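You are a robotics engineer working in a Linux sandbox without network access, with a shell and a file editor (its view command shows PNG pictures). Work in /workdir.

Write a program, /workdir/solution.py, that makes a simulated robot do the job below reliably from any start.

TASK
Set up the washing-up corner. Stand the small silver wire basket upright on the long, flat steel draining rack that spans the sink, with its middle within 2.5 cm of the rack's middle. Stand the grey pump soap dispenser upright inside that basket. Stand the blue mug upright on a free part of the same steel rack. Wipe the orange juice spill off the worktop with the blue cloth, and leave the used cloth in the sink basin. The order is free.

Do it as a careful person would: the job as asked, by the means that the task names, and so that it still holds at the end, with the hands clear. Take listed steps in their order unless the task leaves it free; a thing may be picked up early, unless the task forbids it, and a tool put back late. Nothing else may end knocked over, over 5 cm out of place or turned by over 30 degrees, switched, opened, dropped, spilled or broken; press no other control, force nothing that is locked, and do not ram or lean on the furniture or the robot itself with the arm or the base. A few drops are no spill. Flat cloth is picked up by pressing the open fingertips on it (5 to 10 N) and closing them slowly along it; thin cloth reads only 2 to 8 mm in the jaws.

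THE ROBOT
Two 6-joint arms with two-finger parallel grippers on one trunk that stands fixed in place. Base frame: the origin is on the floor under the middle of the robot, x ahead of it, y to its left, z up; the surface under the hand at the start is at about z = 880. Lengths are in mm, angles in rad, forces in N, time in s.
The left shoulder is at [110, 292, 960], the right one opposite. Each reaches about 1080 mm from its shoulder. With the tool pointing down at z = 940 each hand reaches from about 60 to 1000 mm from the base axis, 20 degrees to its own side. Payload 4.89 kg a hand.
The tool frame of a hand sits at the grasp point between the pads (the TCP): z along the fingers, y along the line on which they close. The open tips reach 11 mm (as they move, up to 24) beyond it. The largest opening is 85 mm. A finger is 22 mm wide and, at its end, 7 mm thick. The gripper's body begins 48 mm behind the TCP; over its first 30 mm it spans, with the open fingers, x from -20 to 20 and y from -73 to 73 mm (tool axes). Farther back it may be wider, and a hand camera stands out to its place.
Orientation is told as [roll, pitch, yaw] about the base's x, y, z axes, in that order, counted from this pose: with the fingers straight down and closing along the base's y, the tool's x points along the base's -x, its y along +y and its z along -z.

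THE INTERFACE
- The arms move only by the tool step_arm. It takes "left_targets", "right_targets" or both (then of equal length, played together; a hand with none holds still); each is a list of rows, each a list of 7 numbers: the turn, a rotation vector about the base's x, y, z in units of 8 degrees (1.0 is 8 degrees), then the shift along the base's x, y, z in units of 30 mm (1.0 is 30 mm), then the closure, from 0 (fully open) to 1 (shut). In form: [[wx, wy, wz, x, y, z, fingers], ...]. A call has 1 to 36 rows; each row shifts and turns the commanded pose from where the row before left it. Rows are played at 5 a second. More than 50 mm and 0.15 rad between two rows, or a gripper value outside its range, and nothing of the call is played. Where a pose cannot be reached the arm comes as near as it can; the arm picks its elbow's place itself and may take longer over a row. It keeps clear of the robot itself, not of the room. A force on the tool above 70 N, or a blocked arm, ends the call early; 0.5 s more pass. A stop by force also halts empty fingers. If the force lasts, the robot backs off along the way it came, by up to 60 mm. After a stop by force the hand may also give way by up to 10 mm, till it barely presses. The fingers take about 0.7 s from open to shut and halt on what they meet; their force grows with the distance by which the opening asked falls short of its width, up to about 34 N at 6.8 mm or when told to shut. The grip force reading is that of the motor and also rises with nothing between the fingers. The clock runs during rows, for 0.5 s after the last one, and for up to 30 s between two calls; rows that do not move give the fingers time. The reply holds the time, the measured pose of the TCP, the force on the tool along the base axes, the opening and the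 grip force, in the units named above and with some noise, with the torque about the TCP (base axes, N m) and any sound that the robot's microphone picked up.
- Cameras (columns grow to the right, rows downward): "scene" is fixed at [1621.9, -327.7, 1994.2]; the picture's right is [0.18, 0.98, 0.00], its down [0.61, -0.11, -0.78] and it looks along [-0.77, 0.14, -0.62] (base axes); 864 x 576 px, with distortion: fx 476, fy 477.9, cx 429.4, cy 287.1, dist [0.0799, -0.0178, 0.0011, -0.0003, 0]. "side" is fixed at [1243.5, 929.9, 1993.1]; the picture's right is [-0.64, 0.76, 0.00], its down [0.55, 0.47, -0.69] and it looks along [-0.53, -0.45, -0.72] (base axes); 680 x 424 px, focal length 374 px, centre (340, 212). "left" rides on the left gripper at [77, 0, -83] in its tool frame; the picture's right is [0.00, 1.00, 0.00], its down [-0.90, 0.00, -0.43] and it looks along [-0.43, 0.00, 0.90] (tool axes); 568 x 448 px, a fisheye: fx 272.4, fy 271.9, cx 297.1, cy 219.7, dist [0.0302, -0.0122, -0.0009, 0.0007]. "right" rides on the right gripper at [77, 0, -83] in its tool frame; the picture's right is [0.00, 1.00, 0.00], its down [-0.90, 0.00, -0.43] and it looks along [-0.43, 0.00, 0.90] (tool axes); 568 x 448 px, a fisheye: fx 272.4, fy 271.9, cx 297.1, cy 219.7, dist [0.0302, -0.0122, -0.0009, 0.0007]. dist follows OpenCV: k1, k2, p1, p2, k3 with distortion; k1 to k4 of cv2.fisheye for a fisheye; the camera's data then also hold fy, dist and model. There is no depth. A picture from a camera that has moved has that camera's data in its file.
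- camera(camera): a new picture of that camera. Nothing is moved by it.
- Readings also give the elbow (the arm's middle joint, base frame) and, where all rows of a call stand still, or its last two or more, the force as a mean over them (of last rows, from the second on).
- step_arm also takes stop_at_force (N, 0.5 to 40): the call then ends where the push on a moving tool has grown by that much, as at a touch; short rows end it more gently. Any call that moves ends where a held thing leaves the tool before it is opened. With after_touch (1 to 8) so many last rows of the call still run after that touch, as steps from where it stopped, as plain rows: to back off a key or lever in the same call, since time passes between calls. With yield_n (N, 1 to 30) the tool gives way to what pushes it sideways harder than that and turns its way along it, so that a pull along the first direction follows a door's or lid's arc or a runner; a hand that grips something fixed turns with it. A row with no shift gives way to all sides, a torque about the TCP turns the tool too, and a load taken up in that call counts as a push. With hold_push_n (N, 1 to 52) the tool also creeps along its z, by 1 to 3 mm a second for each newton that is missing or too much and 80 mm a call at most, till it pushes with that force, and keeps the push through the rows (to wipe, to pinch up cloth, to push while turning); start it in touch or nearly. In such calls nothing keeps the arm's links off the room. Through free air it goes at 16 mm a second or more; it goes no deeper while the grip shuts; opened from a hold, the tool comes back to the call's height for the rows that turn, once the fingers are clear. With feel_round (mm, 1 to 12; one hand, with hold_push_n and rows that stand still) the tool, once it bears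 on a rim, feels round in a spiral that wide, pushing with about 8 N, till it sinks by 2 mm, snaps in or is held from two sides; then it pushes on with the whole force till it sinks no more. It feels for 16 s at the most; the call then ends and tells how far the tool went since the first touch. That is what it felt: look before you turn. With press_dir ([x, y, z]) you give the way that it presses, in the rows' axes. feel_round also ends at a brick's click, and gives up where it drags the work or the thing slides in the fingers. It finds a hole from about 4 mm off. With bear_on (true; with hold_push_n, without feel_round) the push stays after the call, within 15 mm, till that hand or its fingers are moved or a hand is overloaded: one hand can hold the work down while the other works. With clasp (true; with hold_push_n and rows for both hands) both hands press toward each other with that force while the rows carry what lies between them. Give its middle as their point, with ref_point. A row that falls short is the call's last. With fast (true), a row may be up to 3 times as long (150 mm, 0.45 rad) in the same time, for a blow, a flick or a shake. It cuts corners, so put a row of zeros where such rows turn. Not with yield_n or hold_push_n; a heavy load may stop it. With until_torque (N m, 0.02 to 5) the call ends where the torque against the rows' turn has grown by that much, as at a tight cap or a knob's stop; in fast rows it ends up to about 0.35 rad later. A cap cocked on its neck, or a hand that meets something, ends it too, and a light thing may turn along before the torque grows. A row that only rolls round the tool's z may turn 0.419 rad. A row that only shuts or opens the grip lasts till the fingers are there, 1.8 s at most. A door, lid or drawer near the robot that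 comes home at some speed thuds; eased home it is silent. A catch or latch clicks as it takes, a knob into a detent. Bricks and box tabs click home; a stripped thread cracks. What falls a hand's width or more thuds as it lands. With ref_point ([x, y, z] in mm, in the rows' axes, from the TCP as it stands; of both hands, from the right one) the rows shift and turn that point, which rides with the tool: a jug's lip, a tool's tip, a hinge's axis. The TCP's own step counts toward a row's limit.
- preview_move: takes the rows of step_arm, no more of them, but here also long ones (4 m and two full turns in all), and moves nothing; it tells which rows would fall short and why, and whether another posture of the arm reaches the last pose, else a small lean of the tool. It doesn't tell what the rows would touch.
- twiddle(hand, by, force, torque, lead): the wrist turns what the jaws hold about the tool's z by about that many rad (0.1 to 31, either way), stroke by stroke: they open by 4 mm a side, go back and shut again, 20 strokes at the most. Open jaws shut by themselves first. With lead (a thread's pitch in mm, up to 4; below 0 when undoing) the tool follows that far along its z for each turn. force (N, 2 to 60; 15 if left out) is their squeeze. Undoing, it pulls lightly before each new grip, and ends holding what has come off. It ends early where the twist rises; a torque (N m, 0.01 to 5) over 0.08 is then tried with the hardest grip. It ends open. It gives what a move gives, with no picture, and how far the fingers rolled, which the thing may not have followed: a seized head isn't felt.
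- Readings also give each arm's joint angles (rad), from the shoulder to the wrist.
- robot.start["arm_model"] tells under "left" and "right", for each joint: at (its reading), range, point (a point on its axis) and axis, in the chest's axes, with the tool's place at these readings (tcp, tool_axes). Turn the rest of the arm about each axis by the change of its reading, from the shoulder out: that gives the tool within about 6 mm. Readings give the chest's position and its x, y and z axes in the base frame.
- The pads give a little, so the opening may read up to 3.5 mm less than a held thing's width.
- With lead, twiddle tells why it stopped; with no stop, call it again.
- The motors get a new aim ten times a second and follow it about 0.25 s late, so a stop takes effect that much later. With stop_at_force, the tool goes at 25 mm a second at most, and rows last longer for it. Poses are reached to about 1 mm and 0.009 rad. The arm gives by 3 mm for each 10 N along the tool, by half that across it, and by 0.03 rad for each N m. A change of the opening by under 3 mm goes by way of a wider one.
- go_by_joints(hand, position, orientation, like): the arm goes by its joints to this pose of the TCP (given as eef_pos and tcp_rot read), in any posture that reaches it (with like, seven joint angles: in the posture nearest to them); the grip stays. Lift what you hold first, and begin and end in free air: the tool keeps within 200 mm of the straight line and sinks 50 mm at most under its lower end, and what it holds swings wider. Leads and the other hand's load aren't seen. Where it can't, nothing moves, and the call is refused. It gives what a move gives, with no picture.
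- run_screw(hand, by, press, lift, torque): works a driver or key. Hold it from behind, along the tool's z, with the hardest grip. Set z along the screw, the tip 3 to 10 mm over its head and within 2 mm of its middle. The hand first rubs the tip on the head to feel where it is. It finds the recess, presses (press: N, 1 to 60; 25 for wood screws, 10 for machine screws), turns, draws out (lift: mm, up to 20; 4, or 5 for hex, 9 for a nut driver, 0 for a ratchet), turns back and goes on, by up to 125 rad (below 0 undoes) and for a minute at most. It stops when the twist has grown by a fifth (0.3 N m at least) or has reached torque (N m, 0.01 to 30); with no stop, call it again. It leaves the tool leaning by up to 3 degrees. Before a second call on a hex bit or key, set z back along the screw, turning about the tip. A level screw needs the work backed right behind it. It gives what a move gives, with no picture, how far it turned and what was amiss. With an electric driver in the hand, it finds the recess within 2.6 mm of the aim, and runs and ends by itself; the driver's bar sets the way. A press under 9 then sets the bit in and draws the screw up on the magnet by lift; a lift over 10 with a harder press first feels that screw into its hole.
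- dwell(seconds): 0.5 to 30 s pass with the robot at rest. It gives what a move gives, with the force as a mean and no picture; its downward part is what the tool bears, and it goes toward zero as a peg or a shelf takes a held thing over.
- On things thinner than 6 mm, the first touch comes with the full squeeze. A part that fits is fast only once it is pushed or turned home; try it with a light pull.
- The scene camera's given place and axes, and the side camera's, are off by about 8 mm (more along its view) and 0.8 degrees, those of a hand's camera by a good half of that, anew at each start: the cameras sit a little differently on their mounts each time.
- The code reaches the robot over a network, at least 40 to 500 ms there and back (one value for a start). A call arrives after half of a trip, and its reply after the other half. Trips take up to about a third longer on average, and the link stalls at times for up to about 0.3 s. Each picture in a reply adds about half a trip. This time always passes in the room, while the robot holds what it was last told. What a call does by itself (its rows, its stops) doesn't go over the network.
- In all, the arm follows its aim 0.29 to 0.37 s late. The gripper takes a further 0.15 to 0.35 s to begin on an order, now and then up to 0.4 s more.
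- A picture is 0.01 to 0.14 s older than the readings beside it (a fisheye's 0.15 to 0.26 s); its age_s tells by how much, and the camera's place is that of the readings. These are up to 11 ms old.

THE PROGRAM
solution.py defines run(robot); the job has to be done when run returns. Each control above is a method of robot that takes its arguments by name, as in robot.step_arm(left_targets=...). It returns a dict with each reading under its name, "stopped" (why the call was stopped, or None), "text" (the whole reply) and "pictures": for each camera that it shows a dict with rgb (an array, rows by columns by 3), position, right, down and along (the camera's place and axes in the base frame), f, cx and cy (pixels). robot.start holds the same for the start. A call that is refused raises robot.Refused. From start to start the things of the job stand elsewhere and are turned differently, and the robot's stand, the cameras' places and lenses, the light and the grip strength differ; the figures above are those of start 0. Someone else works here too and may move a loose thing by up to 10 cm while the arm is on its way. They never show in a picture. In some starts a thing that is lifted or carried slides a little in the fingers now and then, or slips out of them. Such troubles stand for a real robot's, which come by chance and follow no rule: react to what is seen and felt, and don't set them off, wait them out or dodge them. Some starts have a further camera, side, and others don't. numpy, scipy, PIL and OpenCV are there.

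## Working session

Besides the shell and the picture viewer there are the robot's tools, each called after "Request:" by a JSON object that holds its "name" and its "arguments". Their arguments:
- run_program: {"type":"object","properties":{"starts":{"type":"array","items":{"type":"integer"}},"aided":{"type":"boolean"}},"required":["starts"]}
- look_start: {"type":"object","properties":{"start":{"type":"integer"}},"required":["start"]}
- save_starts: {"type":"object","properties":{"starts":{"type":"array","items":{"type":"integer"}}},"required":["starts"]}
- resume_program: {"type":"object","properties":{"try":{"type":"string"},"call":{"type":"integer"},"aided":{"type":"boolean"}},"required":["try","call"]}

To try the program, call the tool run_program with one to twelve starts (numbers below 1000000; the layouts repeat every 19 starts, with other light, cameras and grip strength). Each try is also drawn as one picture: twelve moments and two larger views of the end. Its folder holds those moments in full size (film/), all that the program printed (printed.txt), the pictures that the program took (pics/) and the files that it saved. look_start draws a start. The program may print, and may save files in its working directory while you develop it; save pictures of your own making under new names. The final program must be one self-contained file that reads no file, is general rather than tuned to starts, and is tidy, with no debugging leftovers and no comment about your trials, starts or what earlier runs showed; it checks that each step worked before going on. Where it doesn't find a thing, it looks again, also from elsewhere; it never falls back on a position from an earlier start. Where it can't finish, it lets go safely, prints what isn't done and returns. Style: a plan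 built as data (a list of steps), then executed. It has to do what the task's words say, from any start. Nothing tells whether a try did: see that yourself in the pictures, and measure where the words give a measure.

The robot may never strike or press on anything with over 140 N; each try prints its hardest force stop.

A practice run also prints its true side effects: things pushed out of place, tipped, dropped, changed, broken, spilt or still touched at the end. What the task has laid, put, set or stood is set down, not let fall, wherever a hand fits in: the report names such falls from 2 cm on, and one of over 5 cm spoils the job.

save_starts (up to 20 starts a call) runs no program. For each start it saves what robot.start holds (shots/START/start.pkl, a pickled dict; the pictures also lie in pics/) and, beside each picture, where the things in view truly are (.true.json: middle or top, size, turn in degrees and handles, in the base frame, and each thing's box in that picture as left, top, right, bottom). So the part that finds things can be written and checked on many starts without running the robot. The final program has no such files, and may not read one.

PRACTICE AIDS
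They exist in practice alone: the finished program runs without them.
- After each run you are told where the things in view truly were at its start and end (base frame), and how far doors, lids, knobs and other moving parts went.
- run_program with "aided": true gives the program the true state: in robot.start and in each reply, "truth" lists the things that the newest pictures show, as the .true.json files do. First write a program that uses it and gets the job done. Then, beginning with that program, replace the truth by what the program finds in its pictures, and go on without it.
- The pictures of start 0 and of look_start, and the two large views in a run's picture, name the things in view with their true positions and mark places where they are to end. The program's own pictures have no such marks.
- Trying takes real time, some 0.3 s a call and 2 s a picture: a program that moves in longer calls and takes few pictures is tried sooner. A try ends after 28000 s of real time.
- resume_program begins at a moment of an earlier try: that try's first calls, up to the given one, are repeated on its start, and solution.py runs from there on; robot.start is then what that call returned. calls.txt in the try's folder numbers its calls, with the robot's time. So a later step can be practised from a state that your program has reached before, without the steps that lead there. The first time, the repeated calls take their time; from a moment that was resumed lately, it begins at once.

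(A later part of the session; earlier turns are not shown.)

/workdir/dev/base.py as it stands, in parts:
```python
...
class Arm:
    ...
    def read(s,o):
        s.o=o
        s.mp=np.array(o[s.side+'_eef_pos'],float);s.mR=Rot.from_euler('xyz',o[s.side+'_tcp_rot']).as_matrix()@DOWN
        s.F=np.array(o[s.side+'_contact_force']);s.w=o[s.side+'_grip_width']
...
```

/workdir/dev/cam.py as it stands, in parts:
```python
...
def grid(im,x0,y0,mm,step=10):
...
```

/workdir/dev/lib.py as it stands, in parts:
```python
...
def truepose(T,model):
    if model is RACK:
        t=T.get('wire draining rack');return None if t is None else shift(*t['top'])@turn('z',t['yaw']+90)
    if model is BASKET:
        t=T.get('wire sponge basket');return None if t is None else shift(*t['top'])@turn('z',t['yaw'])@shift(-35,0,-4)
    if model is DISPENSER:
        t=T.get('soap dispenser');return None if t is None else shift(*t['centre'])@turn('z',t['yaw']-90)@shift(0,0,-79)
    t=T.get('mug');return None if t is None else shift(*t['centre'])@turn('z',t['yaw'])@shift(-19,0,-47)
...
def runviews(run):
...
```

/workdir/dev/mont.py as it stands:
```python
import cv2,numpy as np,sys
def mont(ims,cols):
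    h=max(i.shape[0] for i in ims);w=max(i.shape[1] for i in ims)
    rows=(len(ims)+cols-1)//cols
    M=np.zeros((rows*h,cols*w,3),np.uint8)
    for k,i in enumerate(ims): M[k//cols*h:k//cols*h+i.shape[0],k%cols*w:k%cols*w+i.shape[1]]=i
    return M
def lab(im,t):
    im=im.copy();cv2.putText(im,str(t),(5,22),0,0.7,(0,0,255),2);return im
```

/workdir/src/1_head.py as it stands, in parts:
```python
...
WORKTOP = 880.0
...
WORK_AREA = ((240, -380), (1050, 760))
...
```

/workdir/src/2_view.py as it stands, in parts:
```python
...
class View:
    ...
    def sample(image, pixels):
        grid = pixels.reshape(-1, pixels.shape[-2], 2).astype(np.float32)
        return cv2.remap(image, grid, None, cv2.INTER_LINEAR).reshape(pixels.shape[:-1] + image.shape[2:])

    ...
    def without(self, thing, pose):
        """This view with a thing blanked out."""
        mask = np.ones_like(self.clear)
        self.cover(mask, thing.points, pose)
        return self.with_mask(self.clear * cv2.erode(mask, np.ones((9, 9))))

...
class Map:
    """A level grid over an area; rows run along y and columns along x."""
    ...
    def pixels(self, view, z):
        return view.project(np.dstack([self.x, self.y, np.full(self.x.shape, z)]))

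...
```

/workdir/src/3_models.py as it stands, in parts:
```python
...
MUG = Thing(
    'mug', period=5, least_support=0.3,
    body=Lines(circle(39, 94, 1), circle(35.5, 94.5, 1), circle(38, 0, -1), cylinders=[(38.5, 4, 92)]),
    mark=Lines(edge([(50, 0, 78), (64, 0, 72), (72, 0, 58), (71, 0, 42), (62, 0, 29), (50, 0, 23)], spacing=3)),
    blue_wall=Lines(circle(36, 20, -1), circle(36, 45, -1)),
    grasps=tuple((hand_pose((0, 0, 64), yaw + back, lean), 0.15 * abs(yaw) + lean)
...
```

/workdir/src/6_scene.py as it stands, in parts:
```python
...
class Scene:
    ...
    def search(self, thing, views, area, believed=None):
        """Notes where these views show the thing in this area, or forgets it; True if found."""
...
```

```bash
cd /workdir; cat src/7_skills.py src/8_plan.py
```

```text
# ---------------------------------------------------------------- moving rigid things

class Carrier:
    """Picks rigid things up and sets them down, watching how they sit in the fingers."""

    def __init__(self, arm, scene):
        self.arm, self.scene = arm, scene
        self.thing = None             # in the fingers
        self.in_hand = None           # its pose in the tool frame
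        self.origin = None            # its pose before it was picked up

    def hand_for(self, pose):
        return pose @ inv(self.in_hand)

    def choose(self, options, margin=15):
        """Of (cost, poses of the hand, result) the cheapest result whose poses are well within reach."""
        for _, poses, result in sorted(options, key=lambda option: option[0]):
            if -135 <= yaw_of(poses[0]) <= 120 and self.arm.reaches(*poses, shift(margin) @ poses[-1]):
                return result
        raise Setback('it is out of reach')

    def choose_grasp(self, thing):
        pose, columns, options = self.scene.poses[thing], self.scene.columns(thing), []
        for grasp, cost in thing.grasps:
            hand = pose @ grasp
            way = [hand @ shift(z=-back) for back in np.linspace(thing.standoffs[0], 0, 5)]
            way += [shift(z=rise) @ near for near in (way[0], hand) for rise in (40, 80)]
            cost += crowding(hand_balls(thing.opening), way, columns) + 0.1 * abs(yaw_of(hand) + 20)
            cost += 100 * max(0.0, -hand[0, 2]) + 20 * max(0.0, hand[1, 2])
            options.append((cost, [way[0], hand, way[-1]], grasp))
        return self.choose(options)

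    def pick(self, thing):
        arm, scene = self.arm, self.scene
        scene.locate(thing, *scene.neighbours(thing))
        grasp = self.choose_grasp(thing)
        arm.grip(thing.opening)
        arm.travel(scene.poses[thing] @ grasp @ shift(z=-thing.standoffs[0]))
        for back in thing.standoffs:
            arm.move(scene.poses[thing] @ grasp @ shift(z=-back), 30)
            scene.confirm(thing, arm.look())
        ready = scene.poses[thing] @ grasp @ shift(z=-thing.standoffs[-1])
        arm.settle(ready)
        if arm.feel(scene.poses[thing] @ grasp, 7, pace=10):
            arm.move(ready, 20)
            raise Setback(f'the fingers met something on their way to the {thing.name}')
        self.thing, self.in_hand, self.origin = thing, inv(grasp), scene.poses[thing]
        arm.grip(0)
        self.check_width()
        arm.move(shift(z=CARRY_HEIGHT - self.origin[2, 3]) @ arm.pose, 15)
        self.check_hold(slide=18, swing=9)

    def check_width(self):
        if not self.thing.widths[0] <= self.arm.opening <= self.thing.widths[1]:
            raise Setback(f'the {self.thing.name} is not properly between the fingers')

    def check_hold(self, slide=25, swing=15):
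        """Measures how the thing sits in the fingers now; returns the view."""
        self.check_width()
        view = self.arm.look()
        pose = fit_in_hand(self.thing, view, view.hand @ self.in_hand)
        slid, swung = gap(pose, view.hand @ self.in_hand)
        seen = support(self.thing.body, [view], pose) > 1.2 * self.thing.least_support
        if seen:
            self.in_hand = inv(view.hand) @ pose
        if not seen or slid > slide or swung > swing:
            raise Setback(f'the {self.thing.name} has slipped in the fingers')
        return view

    def load_balls(self):
        points = apply(self.in_hand, self.thing.points[::6])
        return np.concatenate([hand_balls(self.arm.opening), np.column_stack([points, np.full(len(points), 4)])])

    def route(self, endings, *ignored):
        """The best way, low if there is room, that ends in one of these lists of hand poses."""
        start, balls, columns, options = self.arm.pose, self.load_balls(), self.scene.columns(self.thing, *ignored), []
        for ending in endings:
            ways = [[*ending], [shift(z=200) @ start, shift(z=200) @ ending[0], *ending]]
            ways += [[shift(130 * np.cos(a), 130 * np.sin(a)) @ start, *ending] for a in np.radians(range(90, 271, 45))]
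            for way in ways:
                poses = [step for a, b in zip([start, *way], way) for step in between(a, b, 40)]
                options.append((4 * len(poses) + crowding(balls, poses[2:] or poses, columns), way))
        return min(options, key=lambda option: option[0])[1]

    def choose_spot(self, base, spots):
        columns, options = self.scene.columns(self.thing, base), []
        for spot in spots:
            hand = self.hand_for(self.scene.poses[base] @ spot)
            way = [hand, shift(z=110) @ hand]
            options.append((0.3 * abs(yaw_of(hand)) + crowding(self.load_balls(), way, columns), way, spot))
        return self.choose(options)

    def place(self, base, spots):
        """Carries the thing over one of these spots on the base, and sets it down there."""
        arm, scene, thing = self.arm, self.scene, self.thing
        spot = self.choose_spot(base, spots)

        def hover():
            return self.hand_for(at_height(scene.poses[base] @ spot, CARRY_HEIGHT))

        endings = [[shift(back, -130) @ hover(), hover()] for back in (-110, -190)]
        for pose in self.route(endings, base)[:-1]:
            arm.move(pose, 30)
        view = self.check_hold()
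        if base is not RACK:
            scene.confirm(base, view.without(thing, view.hand @ self.in_hand))
        for _ in range(3):
            arm.move(hover(), 30)
            self.check_hold()
            if max(gap(arm.pose, hover())) < 5:
                break
        arm.settle(hover())
        goal = self.hand_for(scene.poses[base] @ spot)
        touched = self.lower(goal)
        if not touched or arm.pose[2, 3] > goal[2, 3] + 22:
            arm.move(hover(), 15)
            raise Setback(f'the {thing.name} does not come to rest where it should')
        self.release()

    def lower(self, goal):
        """Lowers the thing till it touches, at most a little below this pose of the hand."""
        force = 2.5 + 0.6 * self.thing.weight
        return self.arm.feel(shift(z=18) @ goal, force) or self.arm.feel(shift(z=-22) @ goal, force, pace=2.5)

    def release(self):
        arm, thing = self.arm, self.thing
        pose = arm.pose @ self.in_hand
        self.scene.poses[thing] = shift(*place_of(pose)[:2], self.scene.floor_at(place_of(pose))) @ turn('z', yaw_of(pose))
        self.thing = None
        arm.grip(thing.opening)
        arm.move(arm.pose @ shift(z=-thing.standoffs[-1]), 20)

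    def put_back(self):
        """Lets go of the thing after a setback; if it still hangs, only once it stands where it stood."""
        arm, thing = self.arm, self.thing
        lifted = (arm.pose @ self.in_hand)[2, 3] > self.origin[2, 3] + 3 or arm.load() > 0.5
        if lifted and arm.opening > 1.5 and arm.load() > 0.4 * thing.weight:
            if np.linalg.norm((place_of(arm.pose @ self.in_hand) - place_of(self.origin))[:2]) > 70:
                arm.move(shift(z=40) @ arm.pose, 15)
                for pose in self.route([[self.hand_for(at_height(self.origin, CARRY_HEIGHT + 40))]]):
                    arm.move(pose, 25)
            self.stand_where_it_hangs()
        self.release()

    def stand_where_it_hangs(self):
        """Lowers the thing onto its lowest edge and tips it upright about that edge."""
        arm, force = self.arm, 2.5 + 0.6 * self.thing.weight
        arm.feel(shift(z=self.origin[2, 3] - 25 - (arm.pose @ self.in_hand)[2, 3]) @ arm.pose, force, pace=3)
        view = arm.look()
        pose = fit_in_hand(self.thing, view, view.hand @ self.in_hand)
        if tilt_of(pose) > 6 and support(self.thing.body, [view], pose) > self.thing.least_support:
            points = apply(pose, self.thing.points)
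            lowest = points[points[:, 2] < points[:, 2].min() + 3].mean(0)
            pivot = lowest + pose[:3, 2] * (self.origin[2, 3] - lowest[2]) / pose[2, 2]
            righting = nudges([0, 0, 0, *rotation_between(pose, turn('z', yaw_of(pose)))])[0]
            arm.move(shift(*pivot + 3 * UP) @ righting @ shift(*-pivot) @ arm.pose, 8)
            arm.feel(shift(z=-25) @ arm.pose, force, pace=2.5)
            self.in_hand = inv(view.hand) @ pose


# ---------------------------------------------------------------- the cloth

class Wiper:
    """Pinches up the cloth, wipes with it and lays it down."""

    def __init__(self, arm, scene):
        self.arm, self.scene, self.holding = arm, scene, False

    def has_cloth(self):
        if self.holding:
            view = self.arm.look()
            ahead = view.project([(x, y, 20) for x in (15, 25, 35) for y in (-12, 0, 12)], view.hand)
            self.holding = self.arm.opening > 1 and view.sample(view.pale, ahead).mean() < 0.6
            if not self.holding:
                self.scene.cloth = None
                self.arm.grip(85)
        return self.holding

    def pick(self):
        arm, scene = self.arm, self.scene
        if scene.cloth:
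            place = scene.cloth.middle
            scene.cloth = scene.find_cloth(scene.look_at(place), around(place, 220), place[2] - 14)
        if not scene.cloth:
            scene.survey()
        if not scene.cloth:
            raise Setback('the cloth is not to be seen')
        place = scene.cloth.middle
        arm.grip(85)
        arm.travel(hand_pose(place + 130 * UP))
        scene.cloth = scene.find_cloth([arm.look()], around(place, 220), place[2] - 14)
        if not scene.cloth or np.linalg.norm(scene.cloth.middle - place) > 35:
            raise Setback('the cloth is no longer where it was')
        arm.move(hand_pose(place + 55 * UP), 25)
        if not arm.feel(hand_pose(place - 15 * UP), 5) or arm.pose[2, 3] > place[2] + 30:
            raise Setback('the fingertips do not come down on the cloth')
        arm.pinch(7)
        self.holding = True
        arm.move(shift(z=100) @ arm.pose, 20)
        arm.move(hand_pose(place + 230 * UP), 30)
        if not self.has_cloth():
            raise Setback('the cloth did not come along')

    def carry(self, pose):
        """Takes the cloth there, picking it up first if need be."""
        if not self.holding:
            self.pick()
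        self.arm.move(at_height(self.arm.pose, max(self.arm.pose[2, 3], pose[2, 3])), 30)
        self.arm.move(at_height(pose, self.arm.pose[2, 3]), 35)
        if not self.has_cloth():
            raise Setback('the cloth has slipped out')

    def wipe(self, cells):
        """Rubs the cloth to and fro over these places on the worktop."""
        arm, (low, high) = self.arm, (cells.min(0), cells.max(0))
        lanes = np.linspace(low[0], high[0], 2 * int((high[0] - low[0]) / 30 + 1) + 1)[1::2]
        ends = (low[1] - 25, high[1] + 15)
        corners = [(x, y) for x in lanes for y in (*ends, ends[0])]
        self.carry(hand_pose((*corners[0], WORKTOP + 240)))
        arm.move(hand_pose((*corners[0], WORKTOP + 70)), 25)
        if not arm.feel(hand_pose((*corners[0], WORKTOP + 10)), 4):
            raise Setback('the cloth does not meet the worktop')
        arm.play(arm.rows([arm.pose] * 2), hold_push_n=6)
        for corner in corners[1:]:
            arm.play(arm.rows(between(arm.pose, hand_pose((*corner, arm.pose[2, 3])), 12)), hold_push_n=6)
        arm.move(at_height(arm.pose, WORKTOP + 270), 30)

    def lay_down(self, place, floor_below):
        """Lowers the cloth over this place till it lies on a floor lower than `floor_below`, and lets go."""
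        arm = self.arm
        self.carry(hand_pose((*place[:2], SAFE_HEIGHT), lean=-8))
        arm.move(at_height(arm.pose, WORKTOP + 70), 30)
        if not arm.feel(at_height(arm.pose, WORKTOP - 200), 4) or arm.pose[2, 3] > floor_below + 30:
            raise Setback('the cloth does not come to lie where it should')
        landing = place_of(arm.pose) - 15 * UP
        self.holding, self.scene.cloth = False, Patch(landing[None, :2], landing, 0.0)
        arm.grip(70)
        arm.move(shift(z=120) @ arm.pose, 20)
        arm.rise()


# ---------------------------------------------------------------- the plan

class Job:
    def __init__(self, robot):
        self.arm, self.idle_arm = Arm(robot, 'left'), Arm(robot, 'right')
        self.scene = Scene(self.arm)
        self.carrier, self.wiper = Carrier(self.arm, self.scene), Wiper(self.arm, self.scene)

    def recover(self):
        """Gets the hand into free air, and rid of any rigid thing."""
        if self.carrier.thing:
            self.carrier.put_back()
        self.arm.rise()


class Survey:
    text = 'find the things'

    def do(self, job):
        job.idle_arm.travel(hand_pose((330, -680, WORKTOP + 400)))
        job.scene.survey()

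    def holds(self, job):
        return not job.scene.missing()


@dataclass
class Stand:
    text: str
    thing: Thing
    base: Thing
    spots: list                   # poses on the base to choose from
    middle: tuple                 # of the oval on the base in which it has to end
    radii: tuple

    def do(self, job):
        job.carrier.pick(self.thing)
        job.carrier.place(self.base, self.spots)

    def holds(self, job):
        views = job.scene.locate(self.thing, self.base) or job.scene.locate(self.thing, self.base)
        pose = refine(self.thing.body, views, job.scene.poses[self.thing], (2, 2, 3, 2, 2, 1), shift(z=50))
        x, y, z = apply(inv(job.scene.poses[self.base]), place_of(pose))
        return tilt_of(pose) < 8 and abs(z) < 14 and np.linalg.norm(np.subtract((x, y), self.middle) / self.radii) < 1


@dataclass
class Wipe:
    text: str
    left: np.ndarray = None       # where juice was last seen

    def do(self, job):
        job.wiper.wipe(job.scene.spill.cells if self.left is None else self.left)

    def holds(self, job):
        spill = job.scene.spill
        grid = Map((spill.cells.min(0) - 35, spill.cells.max(0) + 35), 2.0)
        for side in (270, -270) if job.wiper.holding else (0, 130):
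            job.arm.travel(hand_pose((spill.middle[0], spill.middle[1] + side, SAFE_HEIGHT)))
            view = job.arm.look()
            orange, pale = (grid.share([view], colour, WORKTOP) > 0.5 for colour in ('orange', 'pale'))
            if orange.sum() * grid.cell ** 2 > 40:
                self.left = grid.places(orange)
                return False
            if pale.mean() > 0.9:
                return True
        return False


@dataclass
class Stow:
    text: str

    def do(self, job):
        rack = job.scene.poses[RACK]
        side = -np.sign(apply(inv(rack), job.scene.spill.middle)[1])
        job.wiper.lay_down(apply(rack, (-95, side * 280, 0)), floor_below=WORKTOP - 100)

    def holds(self, job):
        scene = job.scene
        if job.wiper.holding or not scene.cloth or scene.cloth.middle[2] > WORKTOP - 80:
            return False
        place = scene.cloth.middle
        job.arm.travel(job.arm.viewpoint(place, 0, 0))
        scene.cloth = scene.find_cloth([job.arm.look()], around(place, 120), place[2] - 14)
        return scene.cloth is not None


def make_plan():
    return [
        Survey(),
        Stand('stand the basket in the middle of the rack', BASKET, RACK,
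              [turn('z', yaw) for yaw in (0, 180)], middle=(0, 0), radii=(17, 17)),
        Stand('stand the soap dispenser in the basket', DISPENSER, BASKET,
              [shift(20, 0, 3) @ turn('z', yaw) for yaw in range(0, 360, 90)], middle=(0, 0), radii=(55, 20)),
        Stand('stand the mug on a free part of the rack', MUG, RACK,
              [shift(-165) @ turn('z', yaw) for yaw in range(0, 360, 10)], middle=(-165, 0), radii=(60, 35)),
        Wipe('wipe the spill off with the cloth'),
        Stow('leave the cloth in the sink'),
    ]


def carry_out(step, job):
    """Does a step till its check holds; True if it does."""
    for _ in range(ATTEMPTS):
        try:
            step.do(job)
            if step.holds(job):
                return True
        except Setback as setback:
            print(f'{step.text}: {setback}')
            job.recover()
    return False


def run(robot):
    job, plan = Job(robot), make_plan()
    undone = [step for step in plan if not carry_out(step, job)]
    for step in undone:
        print(f'Not done: {step.text}')
```

```bash
cd /workdir; cat dev/hook.py dev/lib.py dev/cases.py
```

```text
# ======================================================= DEV HOOK
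import pickle as _pk, time as _tm, traceback as _tb
np.set_printoptions(precision=1, suppress=True, linewidth=200)
_T0 = _tm.time(); _LOG = []; _T = {}; _now = [0.0]; _F = []
def _log(*a):
    if not _F: _F.append(open('log.txt', 'w'))
    print(f'[{len(_LOG)} v{len(_V) - 1} t{_now[0]:.0f} r{_tm.time() - _T0:.0f}]', *a, file=_F[0], flush=True)
class _Rec:
    def __init__(s, r): s._r = r; s.start = r.start; s.Refused = r.Refused
    def __getattr__(s, n):
        f = getattr(s._r, n)
        def call(**k):
            o = f(**k); _LOG.append((n, 0, 0)); _now[0] = o.get('time') or _now[0]
            for t in o.get('truth') or []: _T[t['name']] = t
            if n == 'step_arm':
                extra = [l for l in o['text'].split('\n') if not l.startswith(('left_', 'right_', 'chest', 'time', 'left j', 'right j'))]
                if extra: _log('   TEXT', str(extra)[:150], o['left_eef_pos'], o['left_contact_force'])
            return o
        return call
def _true(th):
    n = {RACK: 'wire draining rack', BASKET: 'wire sponge basket', DISPENSER: 'soap dispenser', MUG: 'mug'}[th]; t = _T.get(n)
    if t is None: return None
    if th is RACK: return shift(*t['top']) @ turn('z', t['yaw'] + 90)
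    if th is BASKET: return shift(*t['top']) @ turn('z', t['yaw']) @ shift(-35, 0, -4)
    if th is DISPENSER: return shift(*t['centre']) @ turn('z', t['yaw'] - 90) @ shift(0, 0, -79)
    return shift(*t['centre']) @ turn('z', t['yaw']) @ shift(-19, 0, -47)
def _sp(p, th=None):
    if p is None: return 'None'
    s = f'{place_of(p)} y{yaw_of(p):.0f} t{tilt_of(p):.1f}'
    q = _true(th) if th else None
    return s + (f' ERR {place_of(p) - place_of(q)} {(yaw_of(p) - yaw_of(q) + 180) % 360 - 180:.0f}' if q is not None else '')
def _wrap(owner, name, after=None, before=None):
    f = getattr(owner, name) if owner else globals()[name]
    def g(*a, **k):
        if before: before(*a, **k)
        try: r = f(*a, **k)
        except Setback as e:
            if not getattr(e, 'logged', 0): _log('SETBACK', name, e); e.logged = 1
            raise
        if after: after(r, *a, **k)
        return r
    if owner: setattr(owner, name, g)
    else: globals()[name] = g
_wrap(None, 'best_fit', lambda r, th, v, *a: _log('  fit', th.name, len(v), _sp(r, th), '' if r is None else f'{support(th.body, v, r):.2f}'))
_wrap(None, 'orient', lambda r, th, *a: _log('  orient', _sp(r, th)) if th is not RACK else 0)
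_wrap(None, 'fit_in_hand', lambda r, th, v, e: _log('  hand', th.name, _sp(r, th), f'{support(th.body, [v], r):.2f}', np.array(gap(r, e)), 'w', v.opening))
_wrap(None, 'widest_patch', lambda r, v, c, *a: _log('  patch', c, len(v), r.middle, round(r.radius), len(r.cells) * 9))
_wrap(Scene, 'survey', lambda r, s: _log('survey done; tall', len(s.tall), s.tall.mean(0) if len(s.tall) else '', 'mount', place_of(s.arm.mount)))
_wrap(Scene, 'confirm'); _wrap(Scene, 'locate')
_wrap(Carrier, 'choose_grasp', lambda r, s, th: _log('grasp', th.name, _sp(s.scene.poses[th] @ r), 'clear', round(clearance(hand_balls(th.opening), [s.scene.poses[th] @ r], s.scene.columns(th)))))
_wrap(Carrier, 'route', lambda r, s, *a: _log('route', [_sp(p) for p in r]))
_wrap(Carrier, 'lower', lambda r, s, g: _log('lower', r, 'dz', round(s.arm.pose[2, 3] - g[2, 3], 1), s.arm.reply['left_contact_force']))
for _n in ('pick', 'place', 'put_back', 'stand_where_it_hangs', 'release'): _wrap(Carrier, _n, None, lambda s, *a, n=_n, **k: _log(n))
for _n in ('pick', 'wipe', 'lay_down'): _wrap(Wiper, _n, None, lambda s, *a, n=_n, **k: _log('cloth', n))
_wrap(Wiper, 'has_cloth', lambda r, s: _log('has_cloth', r, s.arm.opening))
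_wrap(Arm, 'load', lambda r, s: _log('load', r))
_wrap(Arm, 'grip', lambda r, s, o: _log('  grip', o, s.opening))
for _c in (Survey, Stand, Wipe, Stow): _wrap(_c, 'holds', lambda r, s, j: _log('HOLDS', s.text, r))
_V = []
def _seen(r, s):
    _V.append(dict(call=len(_LOG), hand=r.hand, opening=r.opening, mount=r.mount, truth=dict(_T), pic={k: x for k, x in r.picture.items() if k != 'rgb'}))
_wrap(Arm, 'look', _seen)
_run = run; _plan = make_plan
def make_plan(): return [s for i, s in enumerate(_plan()) if i in _STEPS]
def run(robot):
    t0 = _tm.time(); c0 = _tm.process_time()
    try: _run(_Rec(robot))
    except BaseException:
        _log(_tb.format_exc()); raise
    finally:
        _log('END real', round(_tm.time() - t0), 'cpu', round(_tm.process_time() - c0), 'pics', sum(n == 'camera' for n, _, _ in _LOG))
        _pk.dump(_V, open('views.pkl', 'wb'))
import sys,pickle,glob,os,time
sys.path.insert(0,'/workdir/dev')
from mont import mont,lab
exec(''.join(open(f).read() for f in sorted(glob.glob('/workdir/src/*.py'))))
np.set_printoptions(precision=1,suppress=True,linewidth=180)
def oldview(f,mount=None):
    d=pickle.load(open(f,'rb'));H=np.eye(4);H[:3,:3]=d['R'];H[:3,3]=d['p'];p=d['pic']
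    if mount is None:
        C=np.eye(4);C[:3,:3]=np.array([p['right'],p['down'],p['along']]).T;C[:3,3]=p['position']
        C[:3,:3]=Rotation.from_matrix(C[:3,:3]).as_matrix();mount=inv(H)@C
    v=View(p,H,85.,mount);v.truth={t['name']:t for t in d['truth'] or []};return v
def survey(run):
    v0=oldview(run+'/v0.pkl');return [oldview(f'{run}/v{k}.pkl',v0.mount) for k in range(6)]
def startview(s,side='left'):
    d=pickle.load(open(f'/workdir/shots/{s}/start.pkl','rb'));p=d['pictures'][side]
    H=np.eye(4);H[:3,:3]=Rotation.from_euler('xyz',d[side+'_tcp_rot']).as_matrix()@FINGERS_DOWN[:3,:3];H[:3,3]=d[side+'_eef_pos']
    C=np.eye(4);C[:3,:3]=np.array([p['right'],p['down'],p['along']]).T;C[:3,3]=p['position'];C[:3,:3]=Rotation.from_matrix(C[:3,:3]).as_matrix()
    return View(p,H,d[side+'_grip_width'],inv(H)@C)
def draw(v,model,pose,im=None,k=2,col=(0,0,255)):
    if im is None: im=cv2.resize(v.rgb[...,::-1],None,fx=k,fy=k,interpolation=cv2.INTER_CUBIC)
    P,S=getattr(model,'body',model).seen_from(apply(inv(pose),place_of(v.camera)))
    for q in v.project(P,pose): cv2.circle(im,tuple(np.round(((q+.5)*k-.5)*8).astype(int).tolist()),8,col,-1,cv2.LINE_AA,3)
    return im
def crop(v,im,model,pose,k,size):
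    c=(v.project(model.points,pose).mean(0)*k).astype(int)
    return cv2.getRectSubPix(im,size,(float(c[0]),float(c[1])))
def showpose(p): return f'{place_of(p)} yaw {yaw_of(p):.1f} tilt {tilt_of(p):.1f}'
AREA=((250,-350),(1000,700))
def truepose(T,model):
    if model is RACK:
        t=T.get('wire draining rack');return None if t is None else shift(*t['top'])@turn('z',t['yaw']+90)
    if model is BASKET:
        t=T.get('wire sponge basket');return None if t is None else shift(*t['top'])@turn('z',t['yaw'])@shift(-35,0,-4)
    if model is DISPENSER:
        t=T.get('soap dispenser');return None if t is None else shift(*t['centre'])@turn('z',t['yaw']-90)@shift(0,0,-79)
    t=T.get('mug');return None if t is None else shift(*t['centre'])@turn('z',t['yaw'])@shift(-19,0,-47)
def calsurvey(run):
    V=survey(run);m=mount_by_fingers(V[0])
    for v in V:v.mount=m
    m2=mount_by_corners(V)
    V=[oldview(f'{run}/v{k}.pkl',m2) for k in range(6)]
    return V
OPEN=dict(b0=38,b1=38,b2=5.6,b3=5.6,b4=5.6,d2=60,d3=58,d4=58,d5=58,m3=78,m4=78,m5=78)
def get(s,n):
    run=f'/workdir/runs/005_start{s}';f=f'{run}/{n}.pkl'
    if not os.path.exists(f):return None
    v=oldview(f,pickle.load(open(run+'/mount.pk','rb')));v.opening=OPEN.get(n,85);return v

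def err(M,p,p0):
    if p is None:return 'None'
    return f"{place_of(p)-place_of(p0)} {(yaw_of(p)-yaw_of(p0)+180)%360-180:.0f}".replace('  ',' ')
def runviews(run):
    run=(glob.glob(f'/workdir/runs/{run}') or glob.glob(f'/workdir/runs/{run}*'))[0]
    D=pickle.load(open(run+'/views.pkl','rb'));F=sorted(glob.glob(run+'/pics/*_left.png'))[-len(D):]
    V=[]
    for i,(d,f) in enumerate(zip(D,F)):
        p=dict(d['pic']);p['rgb']=cv2.imread(f)[...,::-1]
        v=View(p,d['hand'],d['opening'],D[-1]['mount']);v.truth=d['truth'];v.call=d['call'];v.file=f;V.append(v)
    return V
from lib import *
import re
NAMES={t.name:t for t in (RACK,BASKET,DISPENSER,MUG)}
def cases(pattern):
    """(run, thing, views, truth pose, kind)"""
    for run in sorted(glob.glob('/workdir/runs/'+pattern)):
        name=os.path.basename(run)
        if not os.path.exists(run+'/views.pkl'): continue
        V=runviews(name+'/');out=[];nsur=0
        for l in open(run+'/log.txt'):
            m=re.match(r'\[\d+ v(\d+) .*?\]   fit (.*?) (\d) ',l)
            if not m: continue
            i,th,n=int(m[1]),NAMES[m[2]],int(m[3]);views=V[i-n+1:i+1]
            T=views[-1].truth;p=truepose(T,th)
            if p is None or (n==6 and i>11): continue
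            onrack=p[2,3]<870 and th is not RACK
            d=truepose(T,DISPENSER);filled=th is BASKET and d is not None and d[2,3]<870
            out.append((f'{name[:3]}/{name[9:]}/{i}',th,views,p,f'{th.name[-9:]} n{n}'+' rack'*bool(onrack)+' filled'*bool(filled)+' held'*bool(views[0].opening<80 and views[0].opening>45)))
        yield name,out
```

```bash
cd /workdir; cat dev/a10.py; echo ----; cat dev/a9.py | head -60; echo ----; grep -h "patch blue" runs/008_*/log.txt | head -30; cat runs/008_start0/log.txt | grep -v TEXT | cut -c1-170
```

```text
from cases import *
from scipy.optimize import minimize
S=[]
for r in ('007_start2','007_start3','008_start4','008_start16'):
    A=runviews(r);V=[A[6],A[7],A[1]] if r[2]=='7' else [A[12],A[13],A[1]]
    S.append((V,refine(RACK.body,V,truepose(V[1].truth,RACK),(2,2,0,0,0,1))))
def sc(L): return np.mean([support(L,V,p) for V,p in S])
best=max(((sc(Lines(ring(x,y,r,z,spacing=10))),x,y,r,z) for x in np.arange(244,260,1.5) for y in np.arange(72,84,1.5) for r in (30,) for z in (4,7,10,13,16)));print(best)
print(max((sc(Lines(ring(best[1],best[2],r,best[4],spacing=6))),r) for r in range(22,42,2)))
print(max((sc(Lines(*(edge([(x,-70,z),(x,70,z)],spacing=20) for x in s*np.arange(-4,5)+o))),s,o,z) for s in (55.3,55.7,56.1) for o in (-17,-16,-15) for z in (1,3,5)))
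----
exec(open('a8.py').read().split('MODELS=')[0])
import lib
B=model((-2,0,2))
def tally2(lines, views, poses, blur):
    found, seen, total = 0.0, 0.0, 0.0
    for view in views:
        points, steps = lines.seen_from(apply(inv(poses[0]), place_of(view.camera)))
        pixels = view.project(points, poses)
        dx, dy = np.moveaxis(10 * (view.project(points + steps / 10, poses) - pixels), -1, 0)
        field, length = view.sample(view.lines(blur), pixels), np.hypot(dx, dy) + 1e-6
        found = found + ((field[..., 0] * (dx * dx - dy * dy) + field[..., 1] * 2 * dx * dy) / length).sum(1)
        seen, total = seen + (length * view.sample(view.leg, pixels)).sum(1), total + length.sum(1)
    return found, seen, total
lib.tally=tally2
def job(run):
    R=[]
    for name,C in cases(run):
      for tag,th,views,p,kind in C:
        if th is MUG or 'ning rack n1' in kind: continue
        if th is BASKET: th=B
        d=truepose(views[-1].truth,DISPENSER);rack=truepose(views[-1].truth,RACK)
        if 'held' in kind: views=[views[0].without(DISPENSER,d)]
        area=WORK_AREA if len(views)==6 else around(place_of(p),110)
        cand=[c for f in (WORKTOP,RACK_FLOOR) for c in candidates(th,views,area,f,8) if (f==WORKTOP)!=(abs(c[0,3]-rack[0,3])<245 and abs(c[1,3]-rack[1,3])<75)] if th is not RACK else candidates(th,views,area,RACK_FLOOR,8)
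        for k in (0,1):
            for v in views: v.leg=v.clear*(1-k*cv2.GaussianBlur((v.rgb.min(2)>245).astype(np.float32),(0,0),1)**2)
            fit=lambda q:refine(th.body,views,q,(4,4,0,0,0,4 if th is not RACK else 1))
            t=fit(p);st=support(th.body,views,t)
            fl=[support(th.body,views,q) for c in cand if gap(c,p)[0]>(8 if th is not RACK else 200) for q in [fit(c)] if gap(q,p)[0]>12]
            sf=max(fl+[0.001])
            R.append((f'{kind} {k}',(st,sf,st/sf,np.linalg.norm((place_of(t)-place_of(p))[:2]),np.mean([(v.leg.sum()/v.clear.sum()) for v in views]))))
    return R
R=defaultdict(list)
for r in Pool(2).map(job,[os.path.basename(r) for r in sorted(glob.glob('/workdir/runs/'+sys.argv[1]))]):
    for k,x in r:R[k].append(x)
for k in sorted(R):
    a=np.array(R[k]);print(f'{k:30s} n={len(a):2d} true {a[:,0].min():.2f}/{np.median(a[:,0]):.2f} false {np.median(a[:,1]):.2f}/{a[:,1].max():.2f} ratio {a[:,2].min():.2f}/{np.median(a[:,2]):.2f} err {np.median(a[:,3]):.1f}/{a[:,3].max():.1f}', np.sort(a[:,4]*100)[:5].astype(int) if k.endswith('6 1') else '')
----
[23 v5 t34 r117]   patch blue 6 [ 459. -188.  894.] 72 24156
[158 v32 t276 r612]   patch blue 2 [ 458. -192.  894.] 71 24093
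[162 v33 t283 r625]   patch blue 1 [ 454. -196.  894.] 72 24588
[199 v38 t373 r1683]   patch blue 1 [536.6 827.5 702.4] 34 10737
[21 v5 t28 r84]   patch blue 6 [ 459. -188.  894.] 72 24543
[211 v44 t326 r743]   patch blue 2 [ 458. -192.  894.] 72 24381
[215 v45 t332 r755]   patch blue 1 [ 454. -196.  894.] 72 24822
[250 v50 t410 r1758]   patch blue 1 [565.3 814.6 702. ] 40 13230
[22 v5 t32 r103]   patch blue 6 [ 459. -188.  894.] 72 24291
[157 v32 t270 r618]   patch blue 2 [ 458. -192.  894.] 71 24210
[161 v33 t277 r631]   patch blue 1 [ 454. -196.  894.] 72 24732
[197 v38 t366 r1723]   patch blue 1 [539.  839.9 700.9] 36 11655
[23 v5 t30 r113]   patch blue 6 [ 459. -188.  894.] 72 23904
[154 v32 t244 r567]   patch blue 2 [ 458. -192.  894.] 71 24102
[158 v33 t250 r579]   patch blue 1 [ 454. -196.  894.] 71 24408
[193 v38 t328 r1612]   patch blue 1 [531.2 837.6 700.2] 34 9342
[23 v5 t32 r101]   patch blue 6 [ 459. -188.  894.] 71 23976
[169 v35 t277 r635]   patch blue 2 [ 458. -192.  894.] 70 24039
[173 v36 t284 r647]   patch blue 1 [ 454. -196.  894.] 72 24669
[208 v41 t364 r1709]   patch blue 1 [529.  828.1 701. ] 36 11610
[22 v5 t29 r94]   patch blue 6 [ 462. -188.  894.] 72 24084
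[202 v38 t273 r599]   patch blue 2 [ 458. -192.  894.] 71 24210
[206 v39 t279 r614]   patch blue 1 [ 454. -196.  894.] 72 24714
[241 v44 t355 r1596]   patch blue 1 [562.9 835.8 700.8] 48 11268
[23 v5 t30 r105]   patch blue 6 [ 567. -188.  894.] 63 21969
[253 v63 t373 r864]   patch blue 2 [ 554. -192.  894.] 70 23859
[257 v64 t378 r877]   patch blue 1 [ 553. -196.  894.] 71 24561
[290 v69 t451 r1641]   patch blue 1 [639.4 836.4 700.4] 34 10206
[22 v5 t29 r105]   patch blue 6 [ 462. -236.  894.] 72 24399
[151 v32 t234 r548]   patch blue 2 [ 458. -243.  894.] 72 24201
[4 v-1 t8 r12]   grip 85 85.3
[23 v5 t34 r93]   fit draining rack 6 [684.1 545.2 849. ] y0 t0.0 ERR [-2.9  0.2  0. ] 0 0.29
[23 v5 t34 r109]   fit wire basket 6 [284.9 156.  880. ] y90 t0.0 ERR [-3.1  1.   0. ] 180 0.30
[23 v5 t34 r109]   orient [284.9 156.  880. ] y-90 t0.0 ERR [-3.1  1.   0. ] -0
[23 v5 t34 r115]   fit soap dispenser 6 [370.4  20.3 880. ] y-0 t0.0 ERR [0.4 0.3 0. ] 180 0.39
[23 v5 t34 r115]   orient [370.4  20.3 880. ] y180 t0.0 ERR [0.4 0.3 0. ] -0
[23 v5 t34 r116]   fit mug 6 [768.9 227.7 880. ] y-0 t0.0 ERR [1.6 1.7 0. ] -88 0.50
[23 v5 t34 r116]   orient [768.9 227.7 880. ] y85 t0.0 ERR [1.6 1.7 0. ] -3
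[23 v5 t34 r117]   patch blue 6 [ 459. -188.  894.] 72 24156
[23 v5 t34 r117]   patch orange 6 [378. 316. 880.] 27 3645
[23 v5 t34 r117] survey done; tall 104 [ 858.8  232.3 1120. ] mount [ 77.9   1.4 -81.1]
[23 v5 t34 r117] HOLDS find the things True
[23 v5 t34 r117] pick
[31 v7 t64 r165]   fit soap dispenser 2 [369.6  20.1 880. ] y-179 t0.0 ERR [-0.4  0.1  0. ] 1 0.32
[31 v7 t64 r165]   orient [369.6  20.1 880. ] y-179 t0.0 ERR [-0.4  0.1  0. ] 1
[31 v7 t64 r169]   fit wire basket 2 [287.5 156.3 880. ] y-90 t0.0 ERR [-0.5  1.3  0. ] -0 0.25
[31 v7 t64 r169]   orient [287.5 156.3 880. ] y-90 t0.0 ERR [-0.5  1.3  0. ] -0
[32 v7 t64 r172] grasp wire basket [324. 156. 952.] y-90 t180.0 clear 71
[33 v7 t68 r174]   grip 38 37.7
[37 v8 t74 r186]   fit wire basket 1 [288.2 156.  880. ] y-90 t0.0 ERR [0.2 1.  0. ] 0 0.41
[41 v8 t82 r199]   grip 0 5.2
[43 v9 t85 r207]   hand wire basket [291.8 155.9 958.4] y-90 t4.1 ERR [ 0.4  0.9 -0.6] -1 0.49 [4.1 4.1] w 5.5
[43 v9 t85 r207] place
[44 v9 t85 r210] route ['[ 572.8  452.7 1030.2] y1 t176.0', '[ 682.8  582.7 1030.2] y1 t176.0']
[46 v10 t91 r226]   hand wire basket [573.3 416.4 960.1] y1 t0.4 ERR [-1.7  0.  -0.9] -0 0.37 [0.9 0.7] w 5.5
[48 v11 t95 r236]   hand wire basket [687.4 542.4 959. ] y0 t1.8 ERR [-0.6 -2.6 -3. ] 0 0.36 [2.4 1.6] w 5.5
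[53 v11 t107 r261] lower True dz -0.8 [0.8, -0.3, 0.8]
[53 v11 t107 r261] release
[54 v11 t109 r264]   grip 38 38.0
[65 v13 t123 r296]   fit draining rack 2 [687.4 545.5 849. ] y0 t0.0 ERR [0.4 0.5 0. ] 0 0.47
[65 v13 t123 r297]   fit wire basket 2 [684.3 546.1 849. ] y1 t0.0 ERR [-0.7 -0.9 -1. ] 1 0.27
[65 v13 t123 r297]   orient [684.3 546.1 849. ] y1 t0.0 ERR [-0.7 -0.9 -1. ] 1
[65 v13 t123 r297] HOLDS stand the basket in the middle of the rack True
[65 v13 t123 r297] pick
[73 v15 t138 r326]   fit soap dispenser 2 [369.9  20.1 880. ] y-180 t0.0 ERR [-0.1  0.1  0. ] 0 0.45
[73 v15 t138 r326]   orient [369.9  20.1 880. ] y-180 t0.0 ERR [-0.1  0.1  0. ] 0
[74 v15 t138 r327] grasp soap dispenser [369.8  30.1 997. ] y-90 t135.0 clear 119
[75 v15 t142 r329]   grip 85.0 85.2
[79 v16 t147 r341]   fit soap dispenser 1 [369.6  22.  880. ] y179 t0.0 ERR [-0.4  2.   0. ] -1 0.48
[81 v17 t149 r349]   fit soap dispenser 1 [370.   19.2 880. ] y180 t0.0 ERR [ 0.  -0.8  0. ] -0 0.47
[84 v17 t158 r362]   grip 0 58.5
[86 v18 t160 r370]   hand soap dispenser [368.9  18.8 961.7] y-180 t0.1 ERR [-0.1 -0.2  1.7] 0 0.63 [0.4 0.2] w 58.5
[86 v18 t160 r370] place
[87 v18 t160 r371] route ['[ 583.8  416.2 1076.6] y1 t134.8', '[ 693.8  546.2 1076.6] y1 t134.8']
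[89 v19 t166 r385]   hand soap dispenser [595.1 414.9 958.1] y-89 t0.4 ERR [ 1.1 -0.1  1.1] 1 0.52 [0.2 0.2] w 58.5
[89 v19 t166 r386]   fit wire basket 1 [684.  548.3 849. ] y1 t0.0 ERR [-1.   1.3 -1. ] 1 0.19
[91 v20 t169 r396]   hand soap dispenser [704.5 548.3 962. ] y-89 t0.1 ERR [0.5 0.3 2. ] -0 0.51 [0.5 0.2] w 58.5
[94 v20 t178 r415] lower True dz 4.7 [0.3, 0.3, -2.4]
[94 v20 t178 r415] release
[95 v20 t179 r418]   grip 85.0 84.6
[106 v22 t192 r446]   fit wire basket 2 [685.3 549.7 849. ] y2 t0.0 ERR [ 0.3  1.3 -1. ] 1 0.23
[106 v22 t192 r446]   orient [685.3 549.7 849. ] y2 t0.0 ERR [ 0.3  1.3 -1. ] 1
[106 v22 t192 r447]   fit soap dispenser 2 [703.8 547.7 849. ] y-88 t0.0 ERR [ 0.8 -1.3 -6. ] 1 0.28
[106 v22 t192 r447]   orient [703.8 547.7 849. ] y-88 t0.0 ERR [ 0.8 -1.3 -6. ] 1
[106 v22 t192 r447] HOLDS stand the soap dispenser in the basket True
[106 v22 t192 r447] pick
[115 v24 t205 r469]   fit mug 2 [766.5 227.1 880. ] y85 t0.0 ERR [-0.8  1.1  0. ] -3 0.54
[115 v24 t205 r469]   orient [766.5 227.1 880. ] y85 t0.0 ERR [-0.8  1.1  0. ] -3
[116 v24 t205 r470] grasp mug [766.5 227.1 944. ] y49 t180.0 clear 39
[117 v24 t207 r472]   grip 85.0 84.6
[121 v25 t215 r486]   fit mug 1 [766.8 226.9 880. ] y85 t0.0 ERR [-0.6  0.9  0. ] -3 0.49
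[125 v25 t224 r497]   grip 0 78.8
[127 v26 t226 r505]   hand mug [767.1 228.2 961.2] y85 t1.1 ERR [0.8 1.2 1.2] -3 0.53 [3.8 1.5] w 78.8
[127 v26 t226 r505] place
[128 v26 t226 r506] route ['[ 411.4  415.1 1021.3] y4 t178.5', '[ 521.4  545.1 1021.3] y4 t178.5']
[130 v27 t231 r518]   hand mug [410.9 417.1 958.5] y41 t0.2 ERR [0.6 1.3 1.5] -3 0.54 [0.1 0. ] w 78.8
[132 v28 t234 r527]   hand mug [523.1 543.1 960. ] y40 t0.3 ERR [1. 0. 2.] -3 0.52 [0.3 0.1] w 78.8
[137 v28 t246 r548] lower True dz 3.6 [-0.7, 0.6, -2.4]
[137 v28 t246 r548] release
[138 v28 t247 r551]   grip 85.0 85.0
[149 v30 t261 r582]   fit draining rack 2 [681.9 546.3 849. ] y0 t0.0 ERR [-5.1  1.3  0. ] 0 0.35
[149 v30 t261 r582]   fit mug 2 [520.  546.8 849. ] y40 t0.0 ERR [ 0.9  0.8 -1. ] -3 0.53
[149 v30 t261 r582]   orient [520.  546.8 849. ] y40 t0.0 ERR [ 0.9  0.8 -1. ] -3
[149 v30 t261 r582] HOLDS stand the mug on a free part of the rack True
[149 v30 t261 r582] cloth wipe
[149 v30 t261 r582] cloth pick
[158 v32 t276 r612]   patch blue 2 [ 458. -192.  894.] 71 24093
[159 v32 t278 r614]   grip 85 85.0
[162 v33 t283 r625]   patch blue 1 [ 454. -196.  894.] 72 24588
[168 v34 t304 r858] has_cloth True 8.0
[170 v35 t308 r915] has_cloth True 8.0
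[186 v36 t342 r1428] HOLDS wipe the spill off with the cloth True
[186 v36 t342 r1428] cloth lay_down
[189 v37 t347 r1486] has_cloth True 7.9
[193 v37 t364 r1668]   grip 70 70.1
[199 v38 t373 r1683]   patch blue 1 [536.6 827.5 702.4] 34 10737
[199 v38 t373 r1683] HOLDS leave the cloth in the sink True
[199 v38 t373 r1683] END real 1683 cpu 40 pics 39
```

```bash
cd /workdir/dev; cat > b1.py <<'EOF'
from lib import *
import re
def share(grid, views, heights):
    total, seen = 0.0, 0.0
    for view, z in product(views, heights):
        px = grid.pixels(view, z); total = total + view.sample(view.blue, px); seen = seen + view.sample(view.clear, px)
    return total / np.maximum(seen, len(heights))
ims=[]
for r in ('008_start0','008_start18','008_start16','008_start4','007_start15','007_start3'):
    V=runviews(r);L=open(glob.glob('/workdir/runs/'+r)[0]+'/log.txt').read()
    i=int(re.search(r'v(\d+) .*fit mug 2',L)[1])
    row=[]
    for views in (V[:6],V[i-1:i+1]):
        m=truepose(views[-1].truth,MUG)
        vs=[v.without(MUG,m) for v in views]
        g=Map(WORK_AREA,6.0);s=share(g,vs,WORKTOP+np.arange(20,200,20))
        im=cv2.applyColorMap((s*255).astype(np.uint8),cv2.COLORMAP_JET)
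        im[s>0.7]=255
        f=[t for n,t in views[-1].truth.items() if 'flask' in n or 'bottle' in n]
        im=cv2.resize(im,None,fx=2,fy=2,interpolation=cv2.INTER_NEAREST)
        row.append(im)
    ims.append(np.vstack(row))
cv2.imwrite('/workdir/v/b1.png',np.hstack(ims))
print(list(V[0].truth))
EOF
OMP_NUM_THREADS=1 python b1.py
```

```text
['wire sponge basket', 'wire draining rack', 'soap dispenser', 'mug', 'dish cloth', 'sink', 'soap pump', 'pump collar', 'sponge', 'bottle brush', 'dish brush', 'side plate']
```

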